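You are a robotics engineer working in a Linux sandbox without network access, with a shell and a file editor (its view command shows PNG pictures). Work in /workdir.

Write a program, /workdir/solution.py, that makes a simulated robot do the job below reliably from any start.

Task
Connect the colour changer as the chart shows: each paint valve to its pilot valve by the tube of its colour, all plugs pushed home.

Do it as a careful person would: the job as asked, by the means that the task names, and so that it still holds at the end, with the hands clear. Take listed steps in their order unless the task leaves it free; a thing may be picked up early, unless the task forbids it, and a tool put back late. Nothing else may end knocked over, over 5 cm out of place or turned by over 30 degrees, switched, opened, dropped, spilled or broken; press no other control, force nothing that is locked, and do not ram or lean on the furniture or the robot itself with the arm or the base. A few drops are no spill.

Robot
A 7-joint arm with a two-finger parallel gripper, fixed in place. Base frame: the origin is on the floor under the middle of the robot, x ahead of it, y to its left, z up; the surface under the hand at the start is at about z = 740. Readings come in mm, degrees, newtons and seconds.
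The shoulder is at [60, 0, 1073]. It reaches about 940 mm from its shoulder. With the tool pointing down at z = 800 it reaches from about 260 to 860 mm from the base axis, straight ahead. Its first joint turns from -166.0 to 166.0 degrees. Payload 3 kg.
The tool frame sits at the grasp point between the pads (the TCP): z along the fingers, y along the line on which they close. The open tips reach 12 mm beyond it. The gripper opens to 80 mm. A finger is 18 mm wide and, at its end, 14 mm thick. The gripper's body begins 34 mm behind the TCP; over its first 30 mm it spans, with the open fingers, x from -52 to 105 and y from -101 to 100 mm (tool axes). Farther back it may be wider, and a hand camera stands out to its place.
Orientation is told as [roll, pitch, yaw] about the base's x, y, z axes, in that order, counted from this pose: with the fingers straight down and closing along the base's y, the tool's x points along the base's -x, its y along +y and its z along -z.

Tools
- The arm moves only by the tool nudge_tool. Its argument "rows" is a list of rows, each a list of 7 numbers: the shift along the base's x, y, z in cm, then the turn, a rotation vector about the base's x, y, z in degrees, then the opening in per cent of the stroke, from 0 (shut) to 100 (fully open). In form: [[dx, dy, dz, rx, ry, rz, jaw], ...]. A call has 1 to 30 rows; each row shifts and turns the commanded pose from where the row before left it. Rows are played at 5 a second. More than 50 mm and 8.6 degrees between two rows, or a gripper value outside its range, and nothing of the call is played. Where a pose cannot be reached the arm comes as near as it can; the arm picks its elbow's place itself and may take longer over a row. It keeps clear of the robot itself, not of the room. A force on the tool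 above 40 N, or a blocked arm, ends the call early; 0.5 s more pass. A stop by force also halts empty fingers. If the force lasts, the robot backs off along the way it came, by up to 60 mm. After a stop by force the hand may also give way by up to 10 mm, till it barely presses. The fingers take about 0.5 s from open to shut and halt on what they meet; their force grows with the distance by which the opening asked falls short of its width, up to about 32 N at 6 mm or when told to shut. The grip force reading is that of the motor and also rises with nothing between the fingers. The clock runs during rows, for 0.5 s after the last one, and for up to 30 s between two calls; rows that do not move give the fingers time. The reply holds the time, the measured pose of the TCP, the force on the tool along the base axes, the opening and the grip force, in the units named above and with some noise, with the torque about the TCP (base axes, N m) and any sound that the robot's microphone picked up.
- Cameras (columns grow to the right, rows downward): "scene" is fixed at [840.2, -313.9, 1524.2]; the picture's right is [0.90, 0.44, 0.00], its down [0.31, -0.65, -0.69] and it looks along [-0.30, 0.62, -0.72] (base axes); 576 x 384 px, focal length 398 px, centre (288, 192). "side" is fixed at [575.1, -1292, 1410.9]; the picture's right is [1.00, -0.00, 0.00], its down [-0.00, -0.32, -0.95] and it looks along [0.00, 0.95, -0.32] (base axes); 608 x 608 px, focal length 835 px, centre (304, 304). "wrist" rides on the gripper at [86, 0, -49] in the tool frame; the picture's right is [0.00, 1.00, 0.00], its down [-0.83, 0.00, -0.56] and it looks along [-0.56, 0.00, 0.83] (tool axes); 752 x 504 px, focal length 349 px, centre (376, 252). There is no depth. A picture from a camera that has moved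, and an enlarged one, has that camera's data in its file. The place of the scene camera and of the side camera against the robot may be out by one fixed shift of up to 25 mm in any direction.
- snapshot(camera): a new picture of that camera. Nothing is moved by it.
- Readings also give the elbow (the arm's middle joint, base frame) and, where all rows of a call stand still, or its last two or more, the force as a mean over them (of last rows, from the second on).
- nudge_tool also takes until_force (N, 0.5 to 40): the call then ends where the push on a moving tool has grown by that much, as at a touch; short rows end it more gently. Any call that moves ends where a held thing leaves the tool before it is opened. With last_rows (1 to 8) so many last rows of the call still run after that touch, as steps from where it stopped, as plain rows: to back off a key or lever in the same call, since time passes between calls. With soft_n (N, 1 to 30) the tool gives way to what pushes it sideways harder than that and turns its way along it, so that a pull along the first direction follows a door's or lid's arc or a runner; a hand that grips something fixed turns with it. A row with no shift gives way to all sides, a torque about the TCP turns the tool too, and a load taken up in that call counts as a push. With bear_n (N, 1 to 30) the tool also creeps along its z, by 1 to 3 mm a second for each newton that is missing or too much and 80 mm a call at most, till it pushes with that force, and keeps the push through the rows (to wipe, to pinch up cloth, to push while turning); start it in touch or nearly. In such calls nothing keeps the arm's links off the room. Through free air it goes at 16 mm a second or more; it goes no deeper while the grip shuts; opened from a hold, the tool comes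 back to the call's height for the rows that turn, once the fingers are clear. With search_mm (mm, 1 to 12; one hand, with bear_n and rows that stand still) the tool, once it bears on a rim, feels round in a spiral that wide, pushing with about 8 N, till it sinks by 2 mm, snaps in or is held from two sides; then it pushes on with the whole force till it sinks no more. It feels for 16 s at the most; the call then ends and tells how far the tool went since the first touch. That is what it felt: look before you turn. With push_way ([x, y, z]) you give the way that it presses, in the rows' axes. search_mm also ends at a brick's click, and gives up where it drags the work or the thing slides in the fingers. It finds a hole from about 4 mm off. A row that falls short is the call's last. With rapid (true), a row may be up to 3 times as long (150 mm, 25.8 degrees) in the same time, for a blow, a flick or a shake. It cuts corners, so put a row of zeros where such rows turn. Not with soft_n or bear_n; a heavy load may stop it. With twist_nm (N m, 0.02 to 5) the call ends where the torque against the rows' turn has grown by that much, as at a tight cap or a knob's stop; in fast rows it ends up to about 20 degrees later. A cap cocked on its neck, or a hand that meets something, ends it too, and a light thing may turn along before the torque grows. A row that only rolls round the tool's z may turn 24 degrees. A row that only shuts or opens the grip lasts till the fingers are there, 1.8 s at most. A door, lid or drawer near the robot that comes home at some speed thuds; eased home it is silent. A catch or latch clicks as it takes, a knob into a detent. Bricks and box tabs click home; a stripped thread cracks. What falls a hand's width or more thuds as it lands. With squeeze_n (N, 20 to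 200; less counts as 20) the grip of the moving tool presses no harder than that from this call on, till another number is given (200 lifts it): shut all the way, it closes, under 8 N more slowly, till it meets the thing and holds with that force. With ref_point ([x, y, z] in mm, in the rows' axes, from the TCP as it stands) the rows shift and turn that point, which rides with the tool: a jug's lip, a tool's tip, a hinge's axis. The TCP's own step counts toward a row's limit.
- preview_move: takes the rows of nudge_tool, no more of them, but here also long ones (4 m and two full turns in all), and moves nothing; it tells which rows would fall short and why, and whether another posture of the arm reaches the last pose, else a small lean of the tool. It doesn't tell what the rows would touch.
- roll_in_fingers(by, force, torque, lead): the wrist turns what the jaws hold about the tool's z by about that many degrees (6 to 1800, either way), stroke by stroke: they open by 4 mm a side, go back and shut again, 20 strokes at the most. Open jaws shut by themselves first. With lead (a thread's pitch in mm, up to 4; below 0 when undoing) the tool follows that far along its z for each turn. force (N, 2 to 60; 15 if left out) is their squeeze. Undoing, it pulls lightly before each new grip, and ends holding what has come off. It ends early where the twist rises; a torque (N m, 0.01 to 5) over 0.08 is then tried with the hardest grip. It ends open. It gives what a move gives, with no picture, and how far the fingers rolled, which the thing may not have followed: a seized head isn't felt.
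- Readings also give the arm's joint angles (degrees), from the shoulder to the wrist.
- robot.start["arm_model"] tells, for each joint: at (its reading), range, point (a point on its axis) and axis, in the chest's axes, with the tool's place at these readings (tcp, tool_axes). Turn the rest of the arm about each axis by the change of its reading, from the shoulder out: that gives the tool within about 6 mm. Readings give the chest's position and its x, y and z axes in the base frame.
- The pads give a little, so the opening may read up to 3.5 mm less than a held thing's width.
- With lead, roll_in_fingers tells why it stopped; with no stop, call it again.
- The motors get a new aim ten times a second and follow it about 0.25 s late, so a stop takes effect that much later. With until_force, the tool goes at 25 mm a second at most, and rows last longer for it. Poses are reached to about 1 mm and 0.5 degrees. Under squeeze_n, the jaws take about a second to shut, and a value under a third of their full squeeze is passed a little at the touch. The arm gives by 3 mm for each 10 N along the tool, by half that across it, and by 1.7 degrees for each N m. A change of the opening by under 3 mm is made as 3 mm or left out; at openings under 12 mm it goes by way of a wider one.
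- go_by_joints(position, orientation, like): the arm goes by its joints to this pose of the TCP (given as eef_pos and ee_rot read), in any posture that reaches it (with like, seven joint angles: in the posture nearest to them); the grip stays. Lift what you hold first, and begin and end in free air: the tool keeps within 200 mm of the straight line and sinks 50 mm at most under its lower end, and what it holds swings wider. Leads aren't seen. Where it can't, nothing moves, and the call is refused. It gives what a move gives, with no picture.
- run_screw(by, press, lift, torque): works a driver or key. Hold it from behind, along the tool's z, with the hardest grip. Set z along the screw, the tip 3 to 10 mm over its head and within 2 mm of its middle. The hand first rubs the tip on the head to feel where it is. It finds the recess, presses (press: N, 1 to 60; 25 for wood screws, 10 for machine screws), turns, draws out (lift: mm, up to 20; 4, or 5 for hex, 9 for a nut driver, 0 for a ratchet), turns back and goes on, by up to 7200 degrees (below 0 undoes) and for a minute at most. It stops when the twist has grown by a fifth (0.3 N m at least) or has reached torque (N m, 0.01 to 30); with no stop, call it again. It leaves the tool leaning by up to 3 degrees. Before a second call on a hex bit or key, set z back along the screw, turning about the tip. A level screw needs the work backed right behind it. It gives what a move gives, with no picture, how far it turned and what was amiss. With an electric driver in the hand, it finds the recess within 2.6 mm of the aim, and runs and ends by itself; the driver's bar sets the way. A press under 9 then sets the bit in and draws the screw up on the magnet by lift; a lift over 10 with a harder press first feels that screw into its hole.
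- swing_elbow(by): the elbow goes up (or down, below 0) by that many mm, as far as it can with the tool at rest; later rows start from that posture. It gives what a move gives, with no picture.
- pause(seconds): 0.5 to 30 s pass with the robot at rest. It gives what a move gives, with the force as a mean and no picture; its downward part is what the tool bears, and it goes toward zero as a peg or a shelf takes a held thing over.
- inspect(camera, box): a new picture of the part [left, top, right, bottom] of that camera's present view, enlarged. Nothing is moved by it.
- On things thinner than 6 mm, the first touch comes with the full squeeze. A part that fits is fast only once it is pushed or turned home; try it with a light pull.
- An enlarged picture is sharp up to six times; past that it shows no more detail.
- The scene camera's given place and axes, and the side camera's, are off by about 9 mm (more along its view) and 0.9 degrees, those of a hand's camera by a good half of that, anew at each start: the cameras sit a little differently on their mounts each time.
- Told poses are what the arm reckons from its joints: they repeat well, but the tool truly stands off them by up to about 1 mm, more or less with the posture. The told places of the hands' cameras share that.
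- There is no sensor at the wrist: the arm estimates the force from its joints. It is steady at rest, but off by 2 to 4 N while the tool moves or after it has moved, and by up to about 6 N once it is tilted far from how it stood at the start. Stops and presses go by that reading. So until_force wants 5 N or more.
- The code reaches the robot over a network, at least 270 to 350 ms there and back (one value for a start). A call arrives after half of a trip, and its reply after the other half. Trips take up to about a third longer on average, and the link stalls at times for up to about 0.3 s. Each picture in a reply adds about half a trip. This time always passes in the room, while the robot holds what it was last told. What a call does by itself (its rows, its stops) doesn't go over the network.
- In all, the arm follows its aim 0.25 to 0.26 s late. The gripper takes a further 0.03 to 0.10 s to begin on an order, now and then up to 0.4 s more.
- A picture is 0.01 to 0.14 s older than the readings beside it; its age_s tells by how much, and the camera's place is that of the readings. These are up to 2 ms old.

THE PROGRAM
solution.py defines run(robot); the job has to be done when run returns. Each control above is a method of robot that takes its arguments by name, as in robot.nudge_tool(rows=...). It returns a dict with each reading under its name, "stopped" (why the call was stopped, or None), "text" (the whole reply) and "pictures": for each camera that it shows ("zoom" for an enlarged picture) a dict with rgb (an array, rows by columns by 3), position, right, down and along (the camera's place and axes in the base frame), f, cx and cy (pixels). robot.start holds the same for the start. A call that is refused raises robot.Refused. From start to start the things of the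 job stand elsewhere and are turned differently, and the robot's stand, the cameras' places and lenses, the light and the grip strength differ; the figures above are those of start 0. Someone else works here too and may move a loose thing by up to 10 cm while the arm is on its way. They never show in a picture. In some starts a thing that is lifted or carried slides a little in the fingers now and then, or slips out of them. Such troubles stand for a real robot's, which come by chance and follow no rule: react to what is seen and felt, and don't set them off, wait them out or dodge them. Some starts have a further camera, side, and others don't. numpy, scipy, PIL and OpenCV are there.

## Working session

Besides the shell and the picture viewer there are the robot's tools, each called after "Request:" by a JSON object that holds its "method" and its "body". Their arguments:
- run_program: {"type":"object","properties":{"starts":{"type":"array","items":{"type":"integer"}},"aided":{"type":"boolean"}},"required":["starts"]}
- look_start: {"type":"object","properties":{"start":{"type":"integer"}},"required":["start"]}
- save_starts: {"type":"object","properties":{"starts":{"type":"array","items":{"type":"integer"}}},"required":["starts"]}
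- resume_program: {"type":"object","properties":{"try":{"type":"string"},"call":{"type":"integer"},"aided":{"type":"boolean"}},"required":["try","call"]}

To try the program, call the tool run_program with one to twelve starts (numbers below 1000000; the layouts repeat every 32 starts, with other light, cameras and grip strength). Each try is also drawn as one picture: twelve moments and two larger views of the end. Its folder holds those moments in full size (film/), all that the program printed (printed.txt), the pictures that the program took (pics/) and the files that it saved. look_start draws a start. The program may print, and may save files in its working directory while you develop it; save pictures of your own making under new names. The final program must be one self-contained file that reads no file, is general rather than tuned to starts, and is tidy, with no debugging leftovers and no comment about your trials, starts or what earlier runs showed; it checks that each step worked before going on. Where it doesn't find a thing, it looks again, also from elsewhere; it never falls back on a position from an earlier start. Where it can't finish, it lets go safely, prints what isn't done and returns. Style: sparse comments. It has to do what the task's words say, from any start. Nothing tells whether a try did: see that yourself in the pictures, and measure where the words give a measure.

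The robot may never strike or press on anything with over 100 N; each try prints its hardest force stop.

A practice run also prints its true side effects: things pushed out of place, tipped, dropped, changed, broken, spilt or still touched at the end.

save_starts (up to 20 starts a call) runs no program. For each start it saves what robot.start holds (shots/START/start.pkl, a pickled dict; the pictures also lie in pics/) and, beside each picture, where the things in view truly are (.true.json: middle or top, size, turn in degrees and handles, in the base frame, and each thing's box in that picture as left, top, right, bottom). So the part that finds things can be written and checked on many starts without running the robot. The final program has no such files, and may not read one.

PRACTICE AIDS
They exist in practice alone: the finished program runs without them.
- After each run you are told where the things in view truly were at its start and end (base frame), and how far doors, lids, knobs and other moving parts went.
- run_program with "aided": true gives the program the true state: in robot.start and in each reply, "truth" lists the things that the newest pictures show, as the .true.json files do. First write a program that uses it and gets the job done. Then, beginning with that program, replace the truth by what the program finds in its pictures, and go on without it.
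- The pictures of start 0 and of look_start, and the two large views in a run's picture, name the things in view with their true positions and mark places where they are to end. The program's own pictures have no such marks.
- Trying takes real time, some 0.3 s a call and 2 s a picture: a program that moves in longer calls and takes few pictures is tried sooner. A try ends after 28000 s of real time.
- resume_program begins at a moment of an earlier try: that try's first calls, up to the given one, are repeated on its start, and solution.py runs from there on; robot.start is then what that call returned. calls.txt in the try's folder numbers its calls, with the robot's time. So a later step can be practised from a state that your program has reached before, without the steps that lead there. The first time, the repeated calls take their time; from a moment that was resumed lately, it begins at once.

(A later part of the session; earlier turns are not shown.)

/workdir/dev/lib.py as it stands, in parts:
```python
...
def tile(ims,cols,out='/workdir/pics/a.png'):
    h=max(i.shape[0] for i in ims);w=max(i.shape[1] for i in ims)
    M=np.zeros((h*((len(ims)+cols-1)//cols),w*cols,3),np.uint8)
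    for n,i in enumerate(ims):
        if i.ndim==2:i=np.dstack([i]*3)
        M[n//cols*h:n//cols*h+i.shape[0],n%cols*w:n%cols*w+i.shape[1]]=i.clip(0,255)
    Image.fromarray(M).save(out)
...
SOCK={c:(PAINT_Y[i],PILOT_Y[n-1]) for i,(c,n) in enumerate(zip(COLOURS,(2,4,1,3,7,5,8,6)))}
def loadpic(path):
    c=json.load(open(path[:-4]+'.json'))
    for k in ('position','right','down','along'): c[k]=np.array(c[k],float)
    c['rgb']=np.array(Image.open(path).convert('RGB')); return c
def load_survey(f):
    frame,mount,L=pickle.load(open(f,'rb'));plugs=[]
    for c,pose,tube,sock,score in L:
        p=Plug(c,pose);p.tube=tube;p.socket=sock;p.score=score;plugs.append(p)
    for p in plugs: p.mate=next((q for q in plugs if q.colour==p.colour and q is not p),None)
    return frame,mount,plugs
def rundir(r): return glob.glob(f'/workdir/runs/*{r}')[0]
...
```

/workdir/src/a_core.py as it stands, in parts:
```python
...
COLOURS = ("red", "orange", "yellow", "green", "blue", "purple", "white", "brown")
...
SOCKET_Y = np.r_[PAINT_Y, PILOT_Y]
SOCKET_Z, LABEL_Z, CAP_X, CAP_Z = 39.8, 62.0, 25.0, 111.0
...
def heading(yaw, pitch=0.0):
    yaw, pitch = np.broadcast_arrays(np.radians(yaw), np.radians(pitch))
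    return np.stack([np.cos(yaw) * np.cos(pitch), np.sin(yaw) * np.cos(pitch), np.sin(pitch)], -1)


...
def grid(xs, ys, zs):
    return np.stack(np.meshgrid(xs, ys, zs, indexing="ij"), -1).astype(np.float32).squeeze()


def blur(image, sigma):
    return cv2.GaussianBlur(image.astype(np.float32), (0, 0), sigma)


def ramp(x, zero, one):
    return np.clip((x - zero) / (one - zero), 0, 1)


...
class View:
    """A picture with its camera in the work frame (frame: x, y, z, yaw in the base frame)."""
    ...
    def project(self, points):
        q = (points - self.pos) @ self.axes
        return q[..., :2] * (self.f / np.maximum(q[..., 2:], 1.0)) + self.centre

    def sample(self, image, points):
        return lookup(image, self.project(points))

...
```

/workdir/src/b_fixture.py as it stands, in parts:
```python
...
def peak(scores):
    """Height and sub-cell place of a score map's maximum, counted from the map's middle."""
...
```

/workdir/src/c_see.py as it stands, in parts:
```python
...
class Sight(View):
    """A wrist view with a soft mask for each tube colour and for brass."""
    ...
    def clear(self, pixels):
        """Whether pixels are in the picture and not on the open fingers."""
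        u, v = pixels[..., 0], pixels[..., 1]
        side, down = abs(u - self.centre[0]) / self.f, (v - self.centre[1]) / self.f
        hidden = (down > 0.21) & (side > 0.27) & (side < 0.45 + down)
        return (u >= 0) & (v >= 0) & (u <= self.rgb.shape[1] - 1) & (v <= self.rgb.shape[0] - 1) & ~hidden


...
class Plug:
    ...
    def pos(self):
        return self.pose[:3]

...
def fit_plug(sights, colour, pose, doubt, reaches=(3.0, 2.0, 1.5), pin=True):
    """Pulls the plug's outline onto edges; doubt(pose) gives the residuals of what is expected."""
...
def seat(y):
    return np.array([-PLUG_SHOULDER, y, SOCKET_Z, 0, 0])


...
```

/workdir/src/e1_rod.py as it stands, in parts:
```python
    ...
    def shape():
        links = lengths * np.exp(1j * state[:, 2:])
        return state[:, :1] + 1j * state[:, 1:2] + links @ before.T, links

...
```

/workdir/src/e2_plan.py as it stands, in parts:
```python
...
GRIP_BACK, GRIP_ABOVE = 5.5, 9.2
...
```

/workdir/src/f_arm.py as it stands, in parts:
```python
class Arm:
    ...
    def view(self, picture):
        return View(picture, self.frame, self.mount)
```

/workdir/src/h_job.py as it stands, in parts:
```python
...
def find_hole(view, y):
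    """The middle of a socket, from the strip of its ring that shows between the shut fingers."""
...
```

View /workdir/pics/a.png

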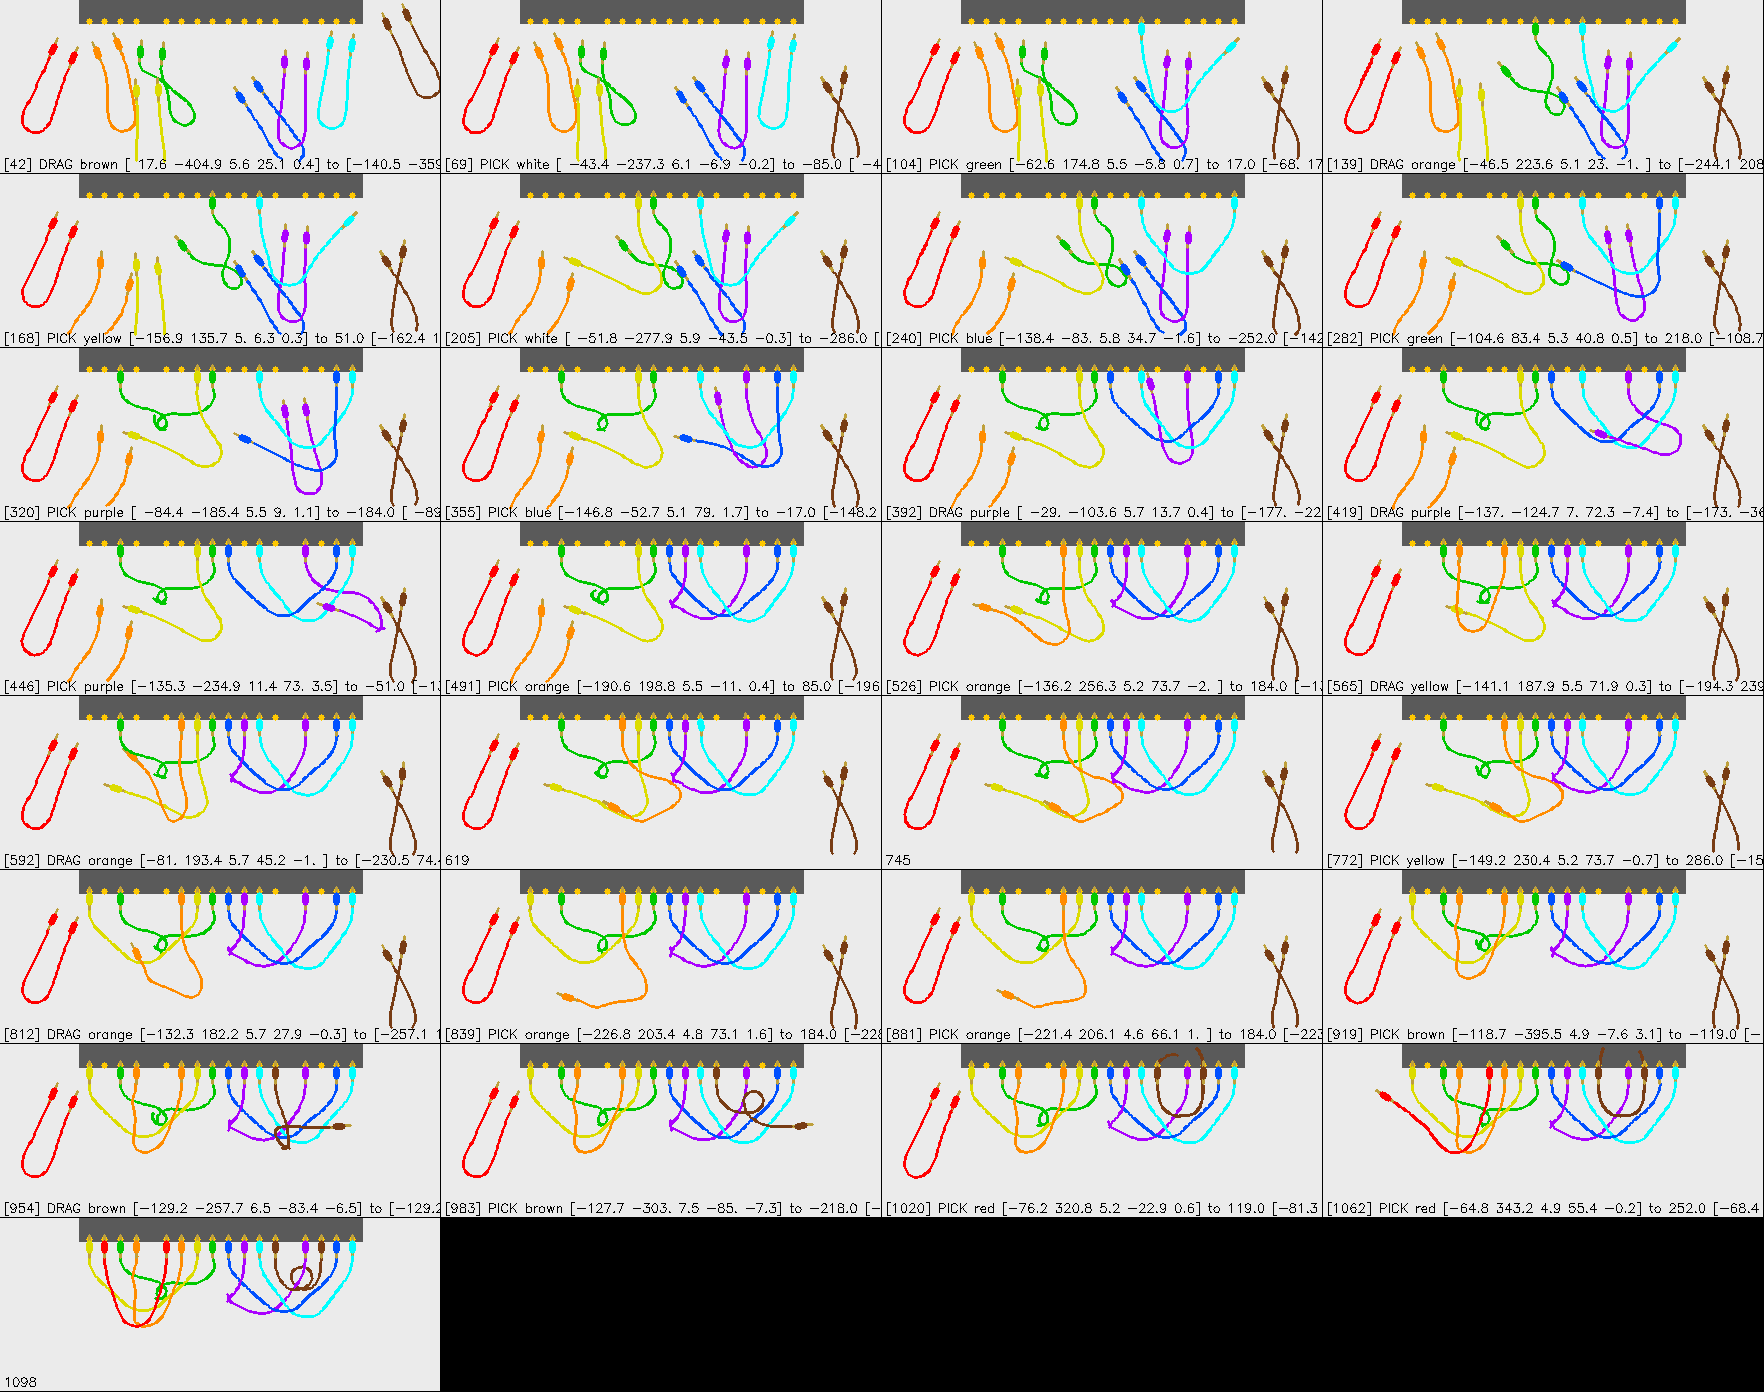

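```bash
cd /workdir/dev && ls ../runs/010_start18/pics | grep -v wrist.json | grep -v _wrist.png | head -8;  ls ../runs/010_start18/pics | wc -l; ls ../runs/010_start18/pics | sort -n | tail -3; sed -n 98,104p ../runs/010_start18/calls.txt | cut -c1-100
```

```text
000_scene.json
000_scene.png
000_side.json
000_side.png
1006_zoom.json
1006_zoom.png
1012_zoom.json
1012_zoom.png
608
1094_wrist.png
1096_wrist.json
1096_wrist.png
98 194.3 s nudge_tool
99 195.4 s nudge_tool
100 197.2 s nudge_tool
101 197.7 s inspect
102 199.4 s nudge_tool
103 200.9 s nudge_tool
104 203.2 s nudge_tool
```

```bash
cd /workdir/dev && cat >> lib.py <<'E'
def pic_files(r):
    """call number -> picture file"""
    calls=[int(l.split()[0]) for l in open(rundir(r)+'/calls.txt') if l.split()[-1] in('snapshot','inspect')]
    fs=sorted([f for f in glob.glob(rundir(r)+'/pics/*.png') if not os.path.basename(f).startswith('000_')],key=lambda f:int(os.path.basename(f).split('_')[0]))
    assert len(fs)==len(calls),(len(fs),len(calls))
    return dict(zip(calls,fs))
def survey_pics(r,call,n=8):
    return [loadpic(f) for c,f in [(c,f) for c,f in pic_files(r).items() if c<=call][-n:]]
E
cat > zm.py <<'E'
from lib import *
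ims=[]
for a in sys.argv[1:]:
    r,c=a.split(':');f=pic_files(r)[int(c)]
    im=np.array(Image.open(f).convert('RGB'));h,w=im.shape[:2];im=np.ascontiguousarray(im[:,w//2-210:w//2+210])
    cv2.putText(im,a,(5,20),0,0.6,(255,0,255),2);ims.append(im)
tile(ims,4)
E
python3 zm.py 010_start18:101 010_start18:945 010_start5:849 010_start0:813 010_start0:1626 010_start6:804 010_start12:304 010_start12:1006
```

```text
(no output)
```

View /workdir/pics/a.png

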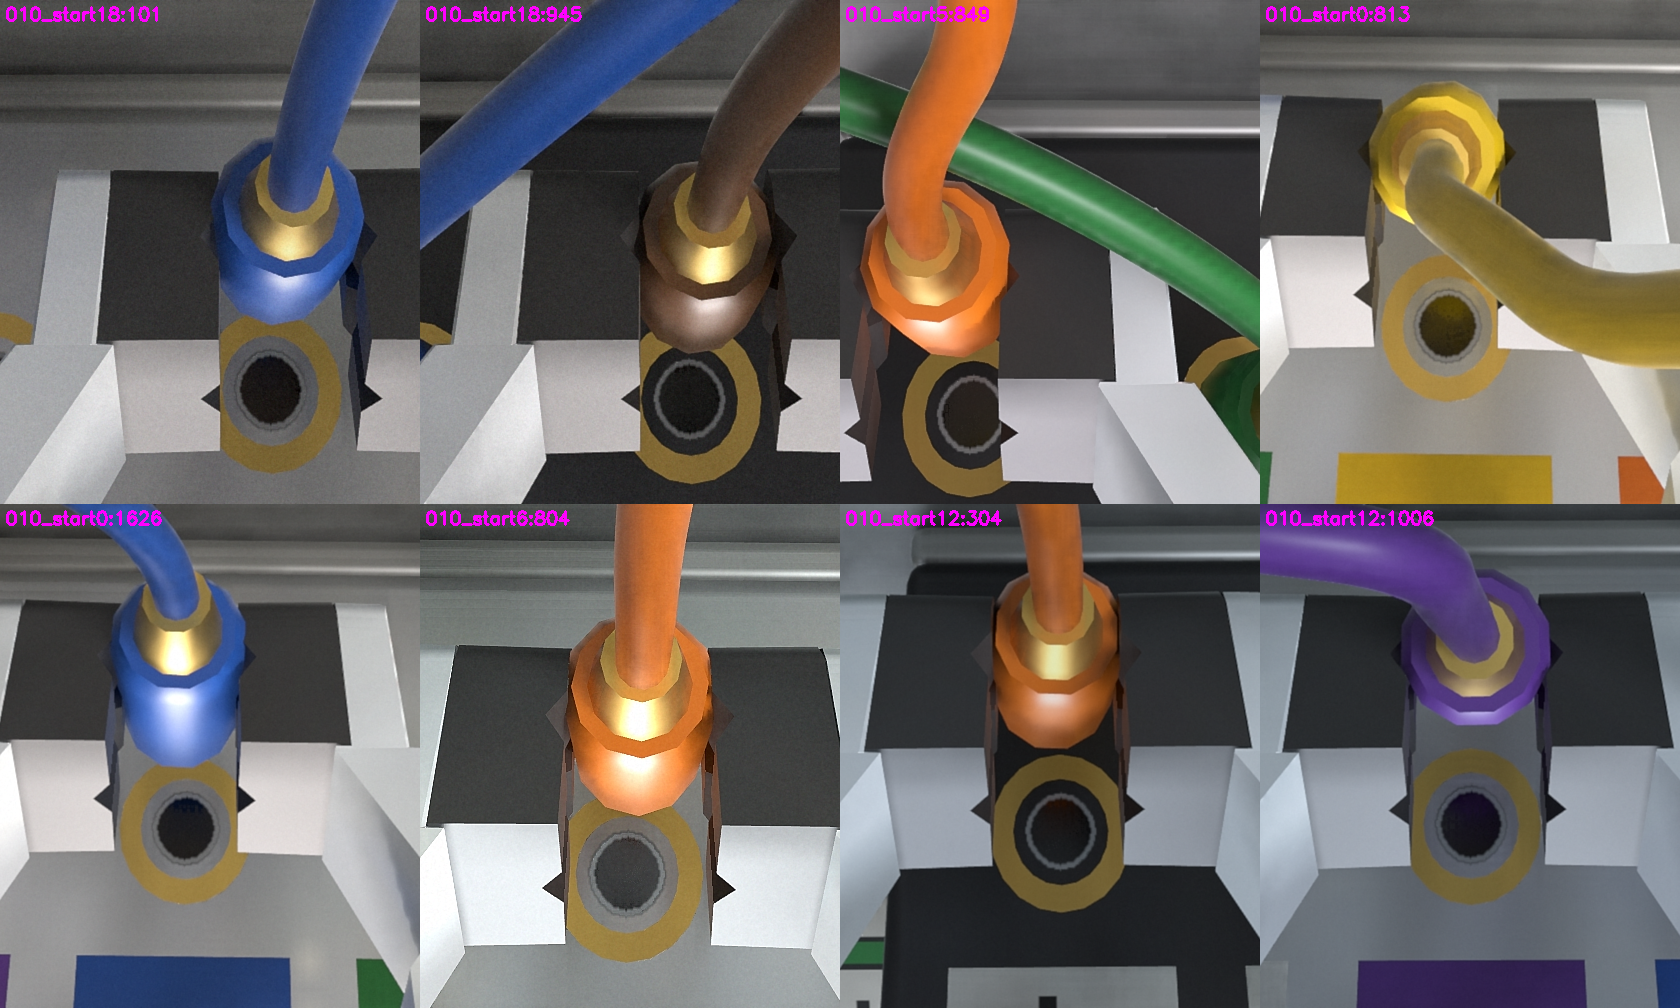

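```bash
cd /workdir/dev && cat > t9.py <<'E'
from lib import *
ims=[]
for r in sys.argv[1:]:
    f=sorted(glob.glob(rundir(r)+'/*survey.pkl'))[-1];frame,mount,plugs=load_survey(f)
    vs=[View(p,frame,mount) for p in survey_pics(r,int(os.path.basename(f)[:4]))]
    for y in sorted(SOCKET_Y,reverse=True):
        v=min(vs,key=lambda v:abs(v.pos[1]-y)+abs(v.pos[0]))
        ims.append(v.sample(v.rgb,grid(np.arange(20,-45,-.3),np.arange(y+16,y-16,-.3),SOCKET_Z)))
tile(ims,16)
E
python3 t9.py 010_start18 010_start0 010_start5 010_start6
```

```text
(no output)
```

View /workdir/pics/a.png

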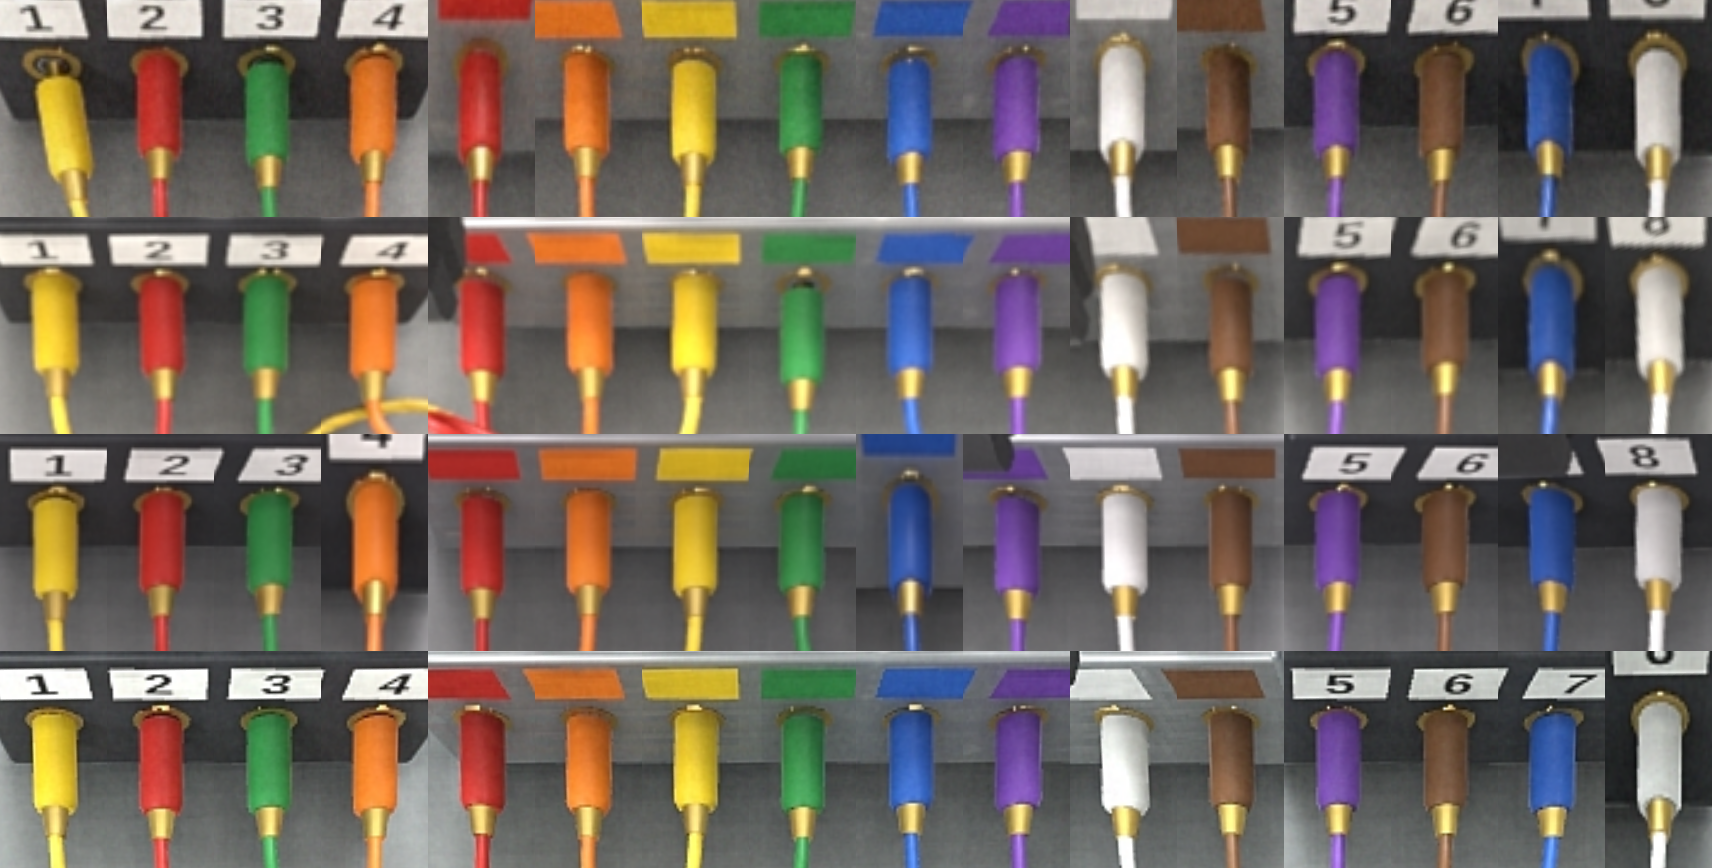

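```bash
cd /workdir/dev && cat > t10.py <<'E'
from lib import *
for r in sys.argv[1:]:
    f=sorted(glob.glob(rundir(r)+'/*survey.pkl'))[-1];frame,mount,plugs=load_survey(f)
    vs=[Sight(p,frame,mount) for p in survey_pics(r,int(os.path.basename(f)[:4]))]
    out=[];t=time.time()
    for y in sorted(SOCKET_Y,reverse=True):
        c=next(c for c in COLOURS if y in SOCK[c])
        near=[s for s in vs if s.clear(s.project(seat(y)[:3])) and abs(s.pos[1]-y)<170]
        pose,sup=fit_plug(near,c,seat(y),lambda pose:np.tile((pose-seat(y))*[0.01,0.1,0.3,0.03,0.3],10),pin=False)
        out.append([*(pose-seat(y)),sup*10,len(near)])
    print(r,time.time()-t);print(np.array(out).T)
E
python3 t10.py 010_start18 010_start0 010_start5 010_start6
```

```text
010_start18 0.3266465663909912
[[-1.3 -0.2 -2.4  0.1 -0.9  1.1 -0.4  0.3 -2.  -1.4  0.7  2.  -0.4  2.  -0.1 -0.8]
 [-2.7  0.5  0.1  0.5  0.5  0.5  0.7  0.6  0.3  0.6  0.5  0.6  0.5  0.8  0.7  0.2]
 [ 0.1 -0.1 -0.2 -0.  -0.2  0.1 -0.1 -0.2  0.4 -0.1  0.   0.2 -0.1 -0.6 -0.1  0. ]
 [ 8.3  0.6  0.6 -0.2 -0.2 -0.2 -0.7 -0.1  0.6  0.7 -0.1  0.1 -0.1 -0.4 -0.2 -0.1]
 [ 0.   0.2  0.1  0.   0.2 -0.  -0.   0.1  0.2 -0.   0.  -0.1  0.   0.1  0.   0.1]
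 [ 6.5 10.   8.9  7.2  9.4  7.4  7.3  9.   8.1  7.5 10.   6.9  7.9  6.6  7.7  9.8]
 [ 2.   1.   1.   2.   1.   2.   1.   1.   2.   1.   1.   2.   1.   2.   2.   1. ]]
010_start0 0.32712864875793457
[[ 1.2 -0.5 -0.2  0.4 -0.7  1.1  1.  -3.6 -0.5 -0.1 -0.2  0.6 -1.8  2.8 -1.4  0.2]
 [-0.4 -0.4  0.6  0.5  0.2 -0.1  0.5  0.2 -0.1 -0.  -0.3 -0.1  0.1 -0.2 -0.  -0.4]
 [-0.6 -0.1 -0.3 -0.2 -0.  -0.8 -0.1 -0.2 -0.3 -0.1  0.  -0.1 -0.  -0.4  0.1  0.4]
 [ 1.7  1.3  0.1 -0.7 -1.1  0.5 -1.4 -0.6  0.6  1.1  0.6  0.3  0.2 -0.1 -1.   1.1]
 [ 0.   0.2  0.2  0.1  0.   0.  -0.   0.2  0.2 -0.   0.  -0.1  0.   0.  -0.   0. ]
 [ 7.5  9.1  8.5  7.3  6.   7.5  7.6  7.8  7.8  7.7 10.   7.4  8.   6.5  7.2  9.9]
 [ 2.   1.   2.   2.   1.   2.   1.   1.   2.   1.   1.   2.   1.   2.   1.   2. ]]
010_start5 0.3013284206390381
[[-0.8 -0.7 -0.5 -0.3 -1.3  0.6  0.7 -0.4 -1.4 -2.2 -0.4  1.5 -0.   2.5 -1.   0.9]
 [-0.5 -0.2 -0.1 -0.1 -0.1  0.1  0.1  0.3 -0.1 -0.  -0.2  0.   0.1  0.1  0.1 -0. ]
 [-0.1 -0.  -0.1 -0.  -0.6 -0.1 -0.5 -0.4 -0.1 -0.1 -0.4 -0.1 -0.  -0.  -0.   0. ]
 [-0.  -0.7  0.2 -0.2  0.1 -0.2 -0.2 -0.1  0.3 -0.2 -0.1 -0.4 -0.6 -0.1 -0.  -0.4]
 [-0.   0.4  0.  -0.   0.4 -0.  -0.   0.2  0.  -0.   0.3 -0.   0.2 -0.  -0.   0.2]
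 [ 7.1  8.8  8.6  7.2  9.   7.6  7.1  8.1  7.4  7.5  9.9  7.2  7.8  5.8  7.5 10. ]
 [ 1.   2.   1.   1.   2.   1.   2.   2.   1.   1.   2.   1.   2.   1.   1.   2. ]]
010_start6 0.3028140068054199
[[-0.2 -2.3 -1.9 -0.7 -0.7 -0.5  0.5 -2.  -1.  -1.3 -0.8  1.1 -1.2  0.6 -2.  -0.8]
 [-0.4 -0.1 -0.3 -0.1 -0.  -0.1 -0.  -0.1 -0.3 -0.  -0.3 -0.2 -0.3 -0.2 -0.1 -0.3]
 [-0.  -0.2 -0.2 -0.  -0.2  0.  -0.1 -0.2  0.  -0.1 -0.1 -0.2 -0.1  0.1 -0.   0. ]
 [ 0.3 -0.1  0.8 -0.2 -0.3 -0.5 -0.6 -0.5  0.2  0.3 -0.   0.5 -0.  -0.1 -0.   0.1]
 [-0.1  0.2  0.2 -0.   0.2 -0.  -0.   0.2  0.2  0.   0.1 -0.   0.2 -0.1  0.   0.1]
 [ 7.3  9.3  8.4  7.3  9.1  7.4  7.3  8.9  8.4  7.9  9.8  6.9  8.6  6.6  7.8  9.8]
 [ 2.   1.   1.   2.   1.   2.   1.   1.   2.   1.   1.   2.   1.   2.   1.   1. ]]
```

```bash
cd /workdir && grep -h "out of reach" runs/010*/trace.txt | sed -E "s/ +/ /g; s/approached as far as the arm can//; s/\(1 is at the shoulder\)//" | cut -c1-230 | head -30; python3 - <<'E'
import re,glob,numpy as np
R=[]
for f in glob.glob('/workdir/runs/010*/trace.txt'):
    for l in open(f):
        g=re.findall(r'\[([^\]]*)\]',l)
        p,r,F,j=[np.array(x.split(),float) for x in g[:4]]
        w=float(re.search(r' w ([\d.]+)',l)[1])
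        if p[2]<25 and abs(r[2])>55 and r[1]<-20 and 11<w<12.5: R.append((r[2],f[-17:-10],p[:2],j))
for r in sorted(R,key=lambda r:r[0]): print(*r)
E
```

```text
1098 2067.9 [-208.4 131.9 146.7] [ 0.3 -17.9 -0.2] F [-2.3 -0. 1.6] w 79.9 [ 71. 28. -49. 121. -126. -33. 119.] ['out of reach, : row 2 (row 2: joint 6, 7 at its end ; short by 26.0 mm and 4.0 degrees)', 'stops so far: 1, the hard
277 452.2 [-67.8 171.7 128.8] [ 0.1 -14.8 0.1] F [0.5 0.4 0.6] w 79.9 [ 53. 33. 10. 102. 163. -33. -152.] ['out of reach, : row 3 (row 3: joint 5, 6 at its end ; short by 30.0 mm and 4.0 degrees)']
358 604.2 [-65.2 225.7 124. ] [ -0.1 -16.5 -0.1] F [-0.2 0.6 -0.7] w 79.9 [ 62. 35. 6. 98. 163. -33. -145.] ['out of reach, : row 2 (row 2: joint 5, 6 at its end ; short by 24.0 mm and 4.0 degrees)']
722 1225.9 [-63. 269.6 121.5] [ 0. -18.2 0.3] F [-0.1 0.1 0.9] w 79.9 [ 70. 37. 1. 95. 164. -33. -141.] ['out of reach, : row 2 (row 2: joint 5, 6 at its end ; short by 33.0 mm and 8.0 degrees)', 'stops so far: 1, the hardest at 4
902 1520.5 [-51.5 197.4 110.5] [ -0.1 -22.2 -0.1] F [0.1 1.1 1.3] w 79.9 [ 66. 44. 1. 84. 162. -33. -144.] ['out of reach, : row 1 (row 1: joint 5, 6 at its end ; short by 24.0 mm and 5.0 degrees)', 'stops so far: 2, the hardest a
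316 603.8 [-67.5 253.6 130.1] [ -0.1 -15.7 -0.1] F [ 0.4 -0.6 1.1] w 79.3 [ 59. 34. 7. 100. 164. -33. -148.] ['out of reach, : row 2 (row 2: joint 5, 6 at its end ; short by 30.0 mm and 6.0 degrees)', 'stops so far: 2, the hardest
582 1060.2 [-55.6 67.5 117.1] [ -0.1 -20.4 0.1] F [-0.2 -0.2 1.4] w 79.3 [ 72. 37. -46. 114. -117. -32. 118.] ['out of reach, : row 2 (row 2: joint 6, 7 at its end ; short by 33.0 mm and 4.0 degrees)', 'stops so far: 4, the hardes
711 1291.4 [-67.3 226. 127.7] [ -0.3 -14.9 -0.1] F [ 1.2 -0.5 0.2] w 79.6 [ 54. 33. 9. 101. 163. -33. -151.] ['out of reach, : row 2 (row 2: joint 5, 6 at its end ; short by 30.0 mm and 6.0 degrees)', 'stops so far: 8, the hardest
748 1352.2 [-62.4 302.3 123.8] [ 0.3 -17.6 0.3] F [ 0.8 -0.6 1.4] w 80.0 [ 67. 36. 3. 96. 164. -33. -144.] ['out of reach, : row 2 (row 2: joint 5, 6 at its end ; short by 30.0 mm and 8.0 degrees)', 'stops so far: 8, the hardest a
861 1558.3 [-58.1 119.5 113.3] [ 0. -21.1 0.1] F [-0.4 -0.4 2.8] w 79.6 [ -96. -39. 128. 117. -110. -32. 119.] ['out of reach, : row 1 (row 1: joint 6, 7 at its end ; short by 7.0 mm and 1.0 degrees)', 'stops so far: 9, the hardes
936 1684.9 [-66.4 274.1 126.1] [ 0.3 -16.3 -0. ] F [-0.1 -0.4 2.7] w 79.6 [ 62. 35. 6. 98. 164. -33. -146.] ['out of reach, : row 2 (row 2: joint 5, 6 at its end ; short by 26.0 mm and 6.0 degrees)', 'stops so far: 9, the hardest 
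-100.0 _start0 [-231.5  162.9] [118.  64. -59. 133.  58.  37.  70.]
-78.1 _start0 [-149.8   81.1] [ 45.  36. -12. 123. -54.  20. 120.]
-72.8 _start6 [-218.8  133.4] [-67. -35. 132. 157.  -5.   2. 102.]
-71.5 _start0 [-247.   135.4] [ 84.  36. -43. 144. -37.   1. 112.]
-69.5 start18 [-187.4 -332. ] [ 19.  51. -14. 100. -20.  10.  56.]
-67.1 start25 [-137.7 -354.8] [ 13.  64. -16.  77.   7.  19.  25.]
-67.1 start12 [-135.5 -340. ] [ 24.  42. -23. 121. -37.  -4.  69.]
-64.9 _start5 [-129.8 -298.2] [ 40.  42. -26. 123. -27.  -2.  70.]
-64.8 _start6 [-225.1  137.9] [-67. -35. 131. 159. -15.  -4. 104.]
-64.5 _start6 [-221.7  139.3] [-67. -34. 132. 158.  -9.  -1.  99.]
-64.1 start18 [-171.6 -203.6] [ 42.  48. -24. 113.  -3.   4.  50.]
-62.9 start25 [-145.6   19.1] [ 56.  41. -29. 125. -27.   2.  81.]
-61.8 _start0 [-191.8 -236.2] [ 20.  48. -16. 111.  -0.   0.  29.]
-60.2 _start0 [-154.8   58.6] [ 62.  40. -32. 129. -32.   0.  87.]
-59.4 _start6 [-124.6 -310.2] [ 21.  44. -14. 120.  12.  -6.  15.]
-55.6 start12 [-144.3 -274.4] [ 35.  41. -31. 131. -38. -14.  65.]
55.8 start25 [-93.3 327.3] [ 32.  43.  24. 118.  28.   7. -80.]
55.9 _start5 [-224.2  201.6] [  54.   30.   19.  132.  121.    4. -152.]
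56.5 _start6 [-118.3 -276.8] [ -15.   45.   18.  106.   19.   38. -118.]
56.5 _start6 [-110.9 -275.6] [ -17.   46.   21.  105.   15.   38. -116.]
56.7 _start6 [-102.5  348.4] [  43.   41.   34.  126.   69.   -8. -106.]
61.2 start12 [-179.9  223.9] [  74.   26.   -3.  138.  110.   16. -142.]
61.8 start12 [-187.3  237.2] [  62.   27.   10.  137.  112.   11. -147.]
62.8 start12 [-176.5  -38.1] [  58.   28.  -26.  141.   82.   36. -150.]
63.0 _start5 [-229.3  198.9] [  57.   28.   16.  135.  109.    8. -145.]
63.2 _start5 [-224.6  200.3] [  15.   47.   57.  139.   73.  -19. -126.]
63.6 _start5 [-152.6  226.1] [ 34.  40.  36. 133.  38.  -6. -87.]
63.7 _start5 [-139.5  252. ] [ 38.  41.  32. 130.  30.  -4. -78.]
68.8 _start5 [-148.6  -58. ] [  47.   31.  -11.  129.   67.   32. -138.]
69.6 start12 [-176.8  228.7] [  67.   26.    3.  138.   99.   16. -142.]
71.3 start18 [-161.2  263.9] [ 31.  43.  28. 119.  22.  12. -88.]
75.5 _start6 [-229.7 -130.7] [  27.   28.  -18.  136.   54.   41. -158.]
76.6 start18 [-105.2  338.3] [ 44.  50.  21. 102.  20.  21. -83.]
77.7 start18 [-217.4  288.6] [  36.   38.   27.  126.   40.   11. -105.]
80.0 start12 [-223.7  205.8] [  51.   23.   16.  146.   94.   15. -152.]
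86.0 _start0 [-140.5  236. ] [  30.   37.   15.  121.   37.   28. -123.]
92.8 start12 [-221.5  198.6] [  49.   22.   15.  147.   76.   19. -149.]
93.0 start12 [-226.2  198.7] [  40.   24.   24.  147.   74.   16. -148.]
```

```bash
cd /workdir/dev && cat >> lib.py <<'E'
import re
def trace_rows(r):
    R={}
    for l in open(rundir(r)+'/trace.txt'):
        g=re.findall(r'\[([^\]]*)\]',l)
        R[int(l.split()[0])]=[np.array(x.split(),float) for x in g[:4]]
    return R
def log_rows(r):
    for l in open(rundir(r)+'/log.txt'):
        m=re.match(r'\[(\d+)\] (.*)',l)
        if m: yield int(m[1]),m[2]
def nums(s): return np.array(re.findall(r'-?\d+\.?\d*',s),float)
E
cat > t11.py <<'E'
from lib import *
def find_shoulder(view, expected, hole):
    """The middle of the held barrel's front end, from its upper edge against the plain block."""
    cell = 0.2
    def patch(margin):
        return grid(0, np.arange(-3.6 - margin / 2, 3.61 + margin / 2, cell), np.arange(4 - margin, 8 + margin, cell))
    points = expected + patch(4)
    behind = view.pos + (points - view.pos) * view.pos[0] / (view.pos[0] - expected[0])
    radius, colours = np.linalg.norm(behind - hole, axis=-1), view.sample(blur(view.rgb, 1), points)
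    block = np.median(colours[(radius > 9) & (radius < 9.8)], 0)
    solid = np.where(radius > 9, ramp(np.linalg.norm(colours - block, axis=-1), 12, 36) - 0.5, -0.05)
    template = np.sign(6.4 - np.linalg.norm(patch(0), axis=-1))
    score, shift = peak(cv2.matchTemplate(solid.astype(np.float32), template, cv2.TM_CCORR))
    return score * 2 / template.size, expected + np.r_[0, shift * cell]
ims=[]
for r in sys.argv[1:]:
    frame,mount,_=load_survey(sorted(glob.glob(rundir(r)+'/*survey.pkl'))[0]);T=trace_rows(r);P=pic_files(r)
    for c,l in log_rows(r):
        if l.startswith('PICK ') and 'to' in l:
            col=l.split()[1];n=nums(l);y=n[5];skew=abs(n[9]-n[3]);ahead=(n[:3]-n[6:9])@heading(n[9])+skew/8
        if l.startswith('held'):
            s=Sight(loadpic(P[c]),frame,mount);pos=T[c-1][0];exp=pos+[ahead,0,-GRIP_ABOVE]
            LOG=lambda *a:None
            hole=find_hole(s,y);sc,sh=find_shoulder(s,exp+[13,0,0],hole);old=nums(l)
            print(r,c,col,skew.round(),round(sc,2),(sh-exp)[1:],'old',np.array([old[1]+13*np.radians(old[3]),old[2]+13*np.radians(old[4])]),old[4])
            im=s.rgb.copy()
            for a in np.arange(-60,61,15): cv2.circle(im,tuple(np.rint(s.project(sh+6.4*np.array([0,np.sin(np.radians(a)),np.cos(np.radians(a))]))).astype(int)),2,(255,0,255),-1)
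            u,v=s.project(exp).astype(int);im=np.ascontiguousarray(im[max(v-80,0):v+160,u-100:u+100][::-1,::-1]);cv2.putText(im,str(c),(2,14),0,0.5,(255,0,255));ims.append(im)
tile(ims,9)
E
python3 t11.py 010_start18 010_start0
```

```text
hole 0.97 [ 0.2 -0. ]
010_start18 101 blue 0.0 0.5 [ 0.6 -0.8] old [0.7 0.6] 0.3
hole 0.95 [0.  0.2]
010_start18 138 purple 0.0 0.44 [ 0.1 -0.3] old [0.2 0.7] -0.1
hole 0.94 [0.1 0. ]
010_start18 200 green 0.0 0.47 [0.9 0. ] old [0.7 1. ] 0.0
hole 0.94 [0.2 0. ]
010_start18 236 green 10.0 0.63 [ 1.6 -1.1] old [ 0.4 -0.2] 0.8
hole 0.9 [0.3 0.3]
010_start18 274 yellow 0.0 0.62 [ 1.7 -0.5] old [1. 0.] -2.0
hole 0.89 [0.1 0.1]
010_start18 310 red 0.0 0.44 [-0.3 -0.6] old [0.5 0.2] -0.9
hole 0.97 [-0.  0.]
010_start18 347 orange 30.0 0.44 [ 0.6 -0.7] old [0.4 1.3] 0.7
hole 0.97 [ 0.1 -0.1]
010_start18 436 orange 30.0 0.49 [ 0.9 -1.1] old [0.8 0.1] 3.7
hole 0.92 [0.3 0. ]
010_start18 443 orange 30.0 0.45 [-0.2 -0.2] old [0.7 0.5] -1.3
hole 0.92 [0.1 0.2]
010_start18 480 orange 40.0 0.45 [-0.2 -0.8] old [0.4 0.1] -0.3
hole 0.94 [0.  0.1]
010_start18 486 orange 40.0 0.54 [ 0.6 -1.6] old [-0.   0.3] -0.6
hole 0.96 [0.2 0.1]
010_start18 522 orange 30.0 0.45 [ 1.  -1.3] old [0.9 0. ] 3.2
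hole 0.92 [-0.1  0. ]
010_start18 528 orange 30.0 0.64 [1.3 0.2] old [0.  0.8] -0.8
hole 0.95 [-0.  -0.4]
010_start18 591 red 20.0 0.5 [ 1.1 -1.3] old [0.7 0.4] 1.6
hole 0.92 [ 0.  -0.2]
010_start18 629 yellow 10.0 0.0 [0. 0.] old [ 1.2 -0.6] -5.0
hole 0.91 [ 0.  -0.1]
010_start18 636 yellow 10.0 0.44 [ 0.3 -1.6] old [ 1.  -0.6] -4.7
hole 0.95 [ 0.2 -0.3]
010_start18 728 orange 20.0 0.45 [ 1.5 -1.3] old [0.7 0.5] 1.6
hole 0.92 [0.2 0.3]
010_start18 766 blue 0.0 0.65 [ 1.5 -0.1] old [0.7 0.3] 0.3
hole 0.93 [0.2 0.2]
010_start18 801 purple 0.0 0.0 [0. 0.] old [0.7 0.8] 0.7
hole 0.97 [0.2 0. ]
010_start18 837 white 0.0 0.48 [ 0.8 -0.5] old [0.6 0.3] 0.3
hole 0.96 [0.1 0.5]
010_start18 874 white 10.0 0.49 [ 0.5 -0.8] old [0.4 0.7] 0.1
hole 0.97 [0.3 0.1]
010_start18 910 brown 0.0 0.48 [ 1.3 -1.1] old [0.7 0.6] -0.1
hole 0.97 [0.1 0.3]
010_start18 945 brown 20.0 0.32 [ 1.5 -0.5] old [ 0.9 -2.9] 11.1
hole 0.86 [0.2 0.7]
010_start18 951 brown 20.0 0.3 [1.7 0.3] old [0.4 4.2] 14.9
hole 0.95 [0.1 0.2]
010_start0 47 orange 0.0 0.71 [-0.   0.4] old [-0.   0.3] -1.0
hole 0.98 [-0.2  0.2]
010_start0 84 purple 0.0 0.71 [-0.1  0.3] old [-0.3  0.2] 0.9
hole 0.95 [0.2 0.2]
010_start0 120 yellow 0.0 0.73 [0.  0.1] old [-0.1 -0. ] -1.1
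hole 0.98 [0.5 0.1]
010_start0 157 green 0.0 0.74 [-0.2  0.6] old [-0.1  0.5] 0.0
hole 0.96 [0.3 0.1]
010_start0 567 red 0.0 0.75 [-0.1  0.7] old [-0.1  0.6] -0.3
hole 0.89 [0.  0.5]
010_start0 813 yellow 0.0 0.0 [0. 0.] old [ 0.  -1.3] -8.5
hole 0.87 [0.2 0.3]
010_start0 819 yellow 0.0 0.0 [0. 0.] old [-0.1 -1.1] -7.4
hole 0.98 [-0.3  0.3]
010_start0 1125 blue 0.0 0.75 [-0.2  0.1] old [-0.4  0.1] -0.6
hole 0.95 [ 0.  -0.1]
010_start0 1161 yellow 10.0 0.61 [0.5 0.6] old [-0.1  0.8] -0.9
hole 0.96 [0.5 0.3]
010_start0 1198 red 0.0 0.85 [0.1 0.2] old [ 0. -0.] -0.6
hole 0.98 [-0.1  0.4]
010_start0 1261 green 20.0 0.37 [0.2 1.1] old [-0.5  4.6] 9.2
hole 0.98 [-0.1  0.5]
010_start0 1268 green 20.0 0.37 [0.3 0.6] old [-0.2  4.5] 9.5
hole 0.93 [ 0.3 -0.2]
010_start0 1497 red 0.0 0.64 [ 0.4 -0.2] old [ 0.3 -0.2] -0.1
hole 0.95 [0.3 0.2]
010_start0 1589 orange 20.0 0.82 [-0.4 -0.4] old [-0.4 -0.4] -4.8
hole 0.97 [0.1 0.1]
010_start0 1626 blue 10.0 0.45 [0.8 1.1] old [0.1 2.4] 5.2
hole 0.98 [-0.1  0.1]
010_start0 1688 purple 10.0 0.69 [0.1 0.2] old [0.1 0.4] -0.5
hole 0.98 [-0.1  0. ]
010_start0 1723 brown 0.0 0.84 [0.3 0. ] old [0.2 0.1] -1.2
hole 0.97 [-0.1  0.2]
010_start0 1759 brown 0.0 0.91 [-0.1  0. ] old [-0.2 -0. ] -1.1
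hole 0.98 [-0.1  0.2]
010_start0 1821 white 0.0 0.68 [0.1 0.1] old [-0.  -0.1] -3.2
hole 0.98 [-0.6  0.3]
010_start0 1859 white 20.0 0.73 [-0.2  0.4] old [-0.1  0.4] -2.0
```

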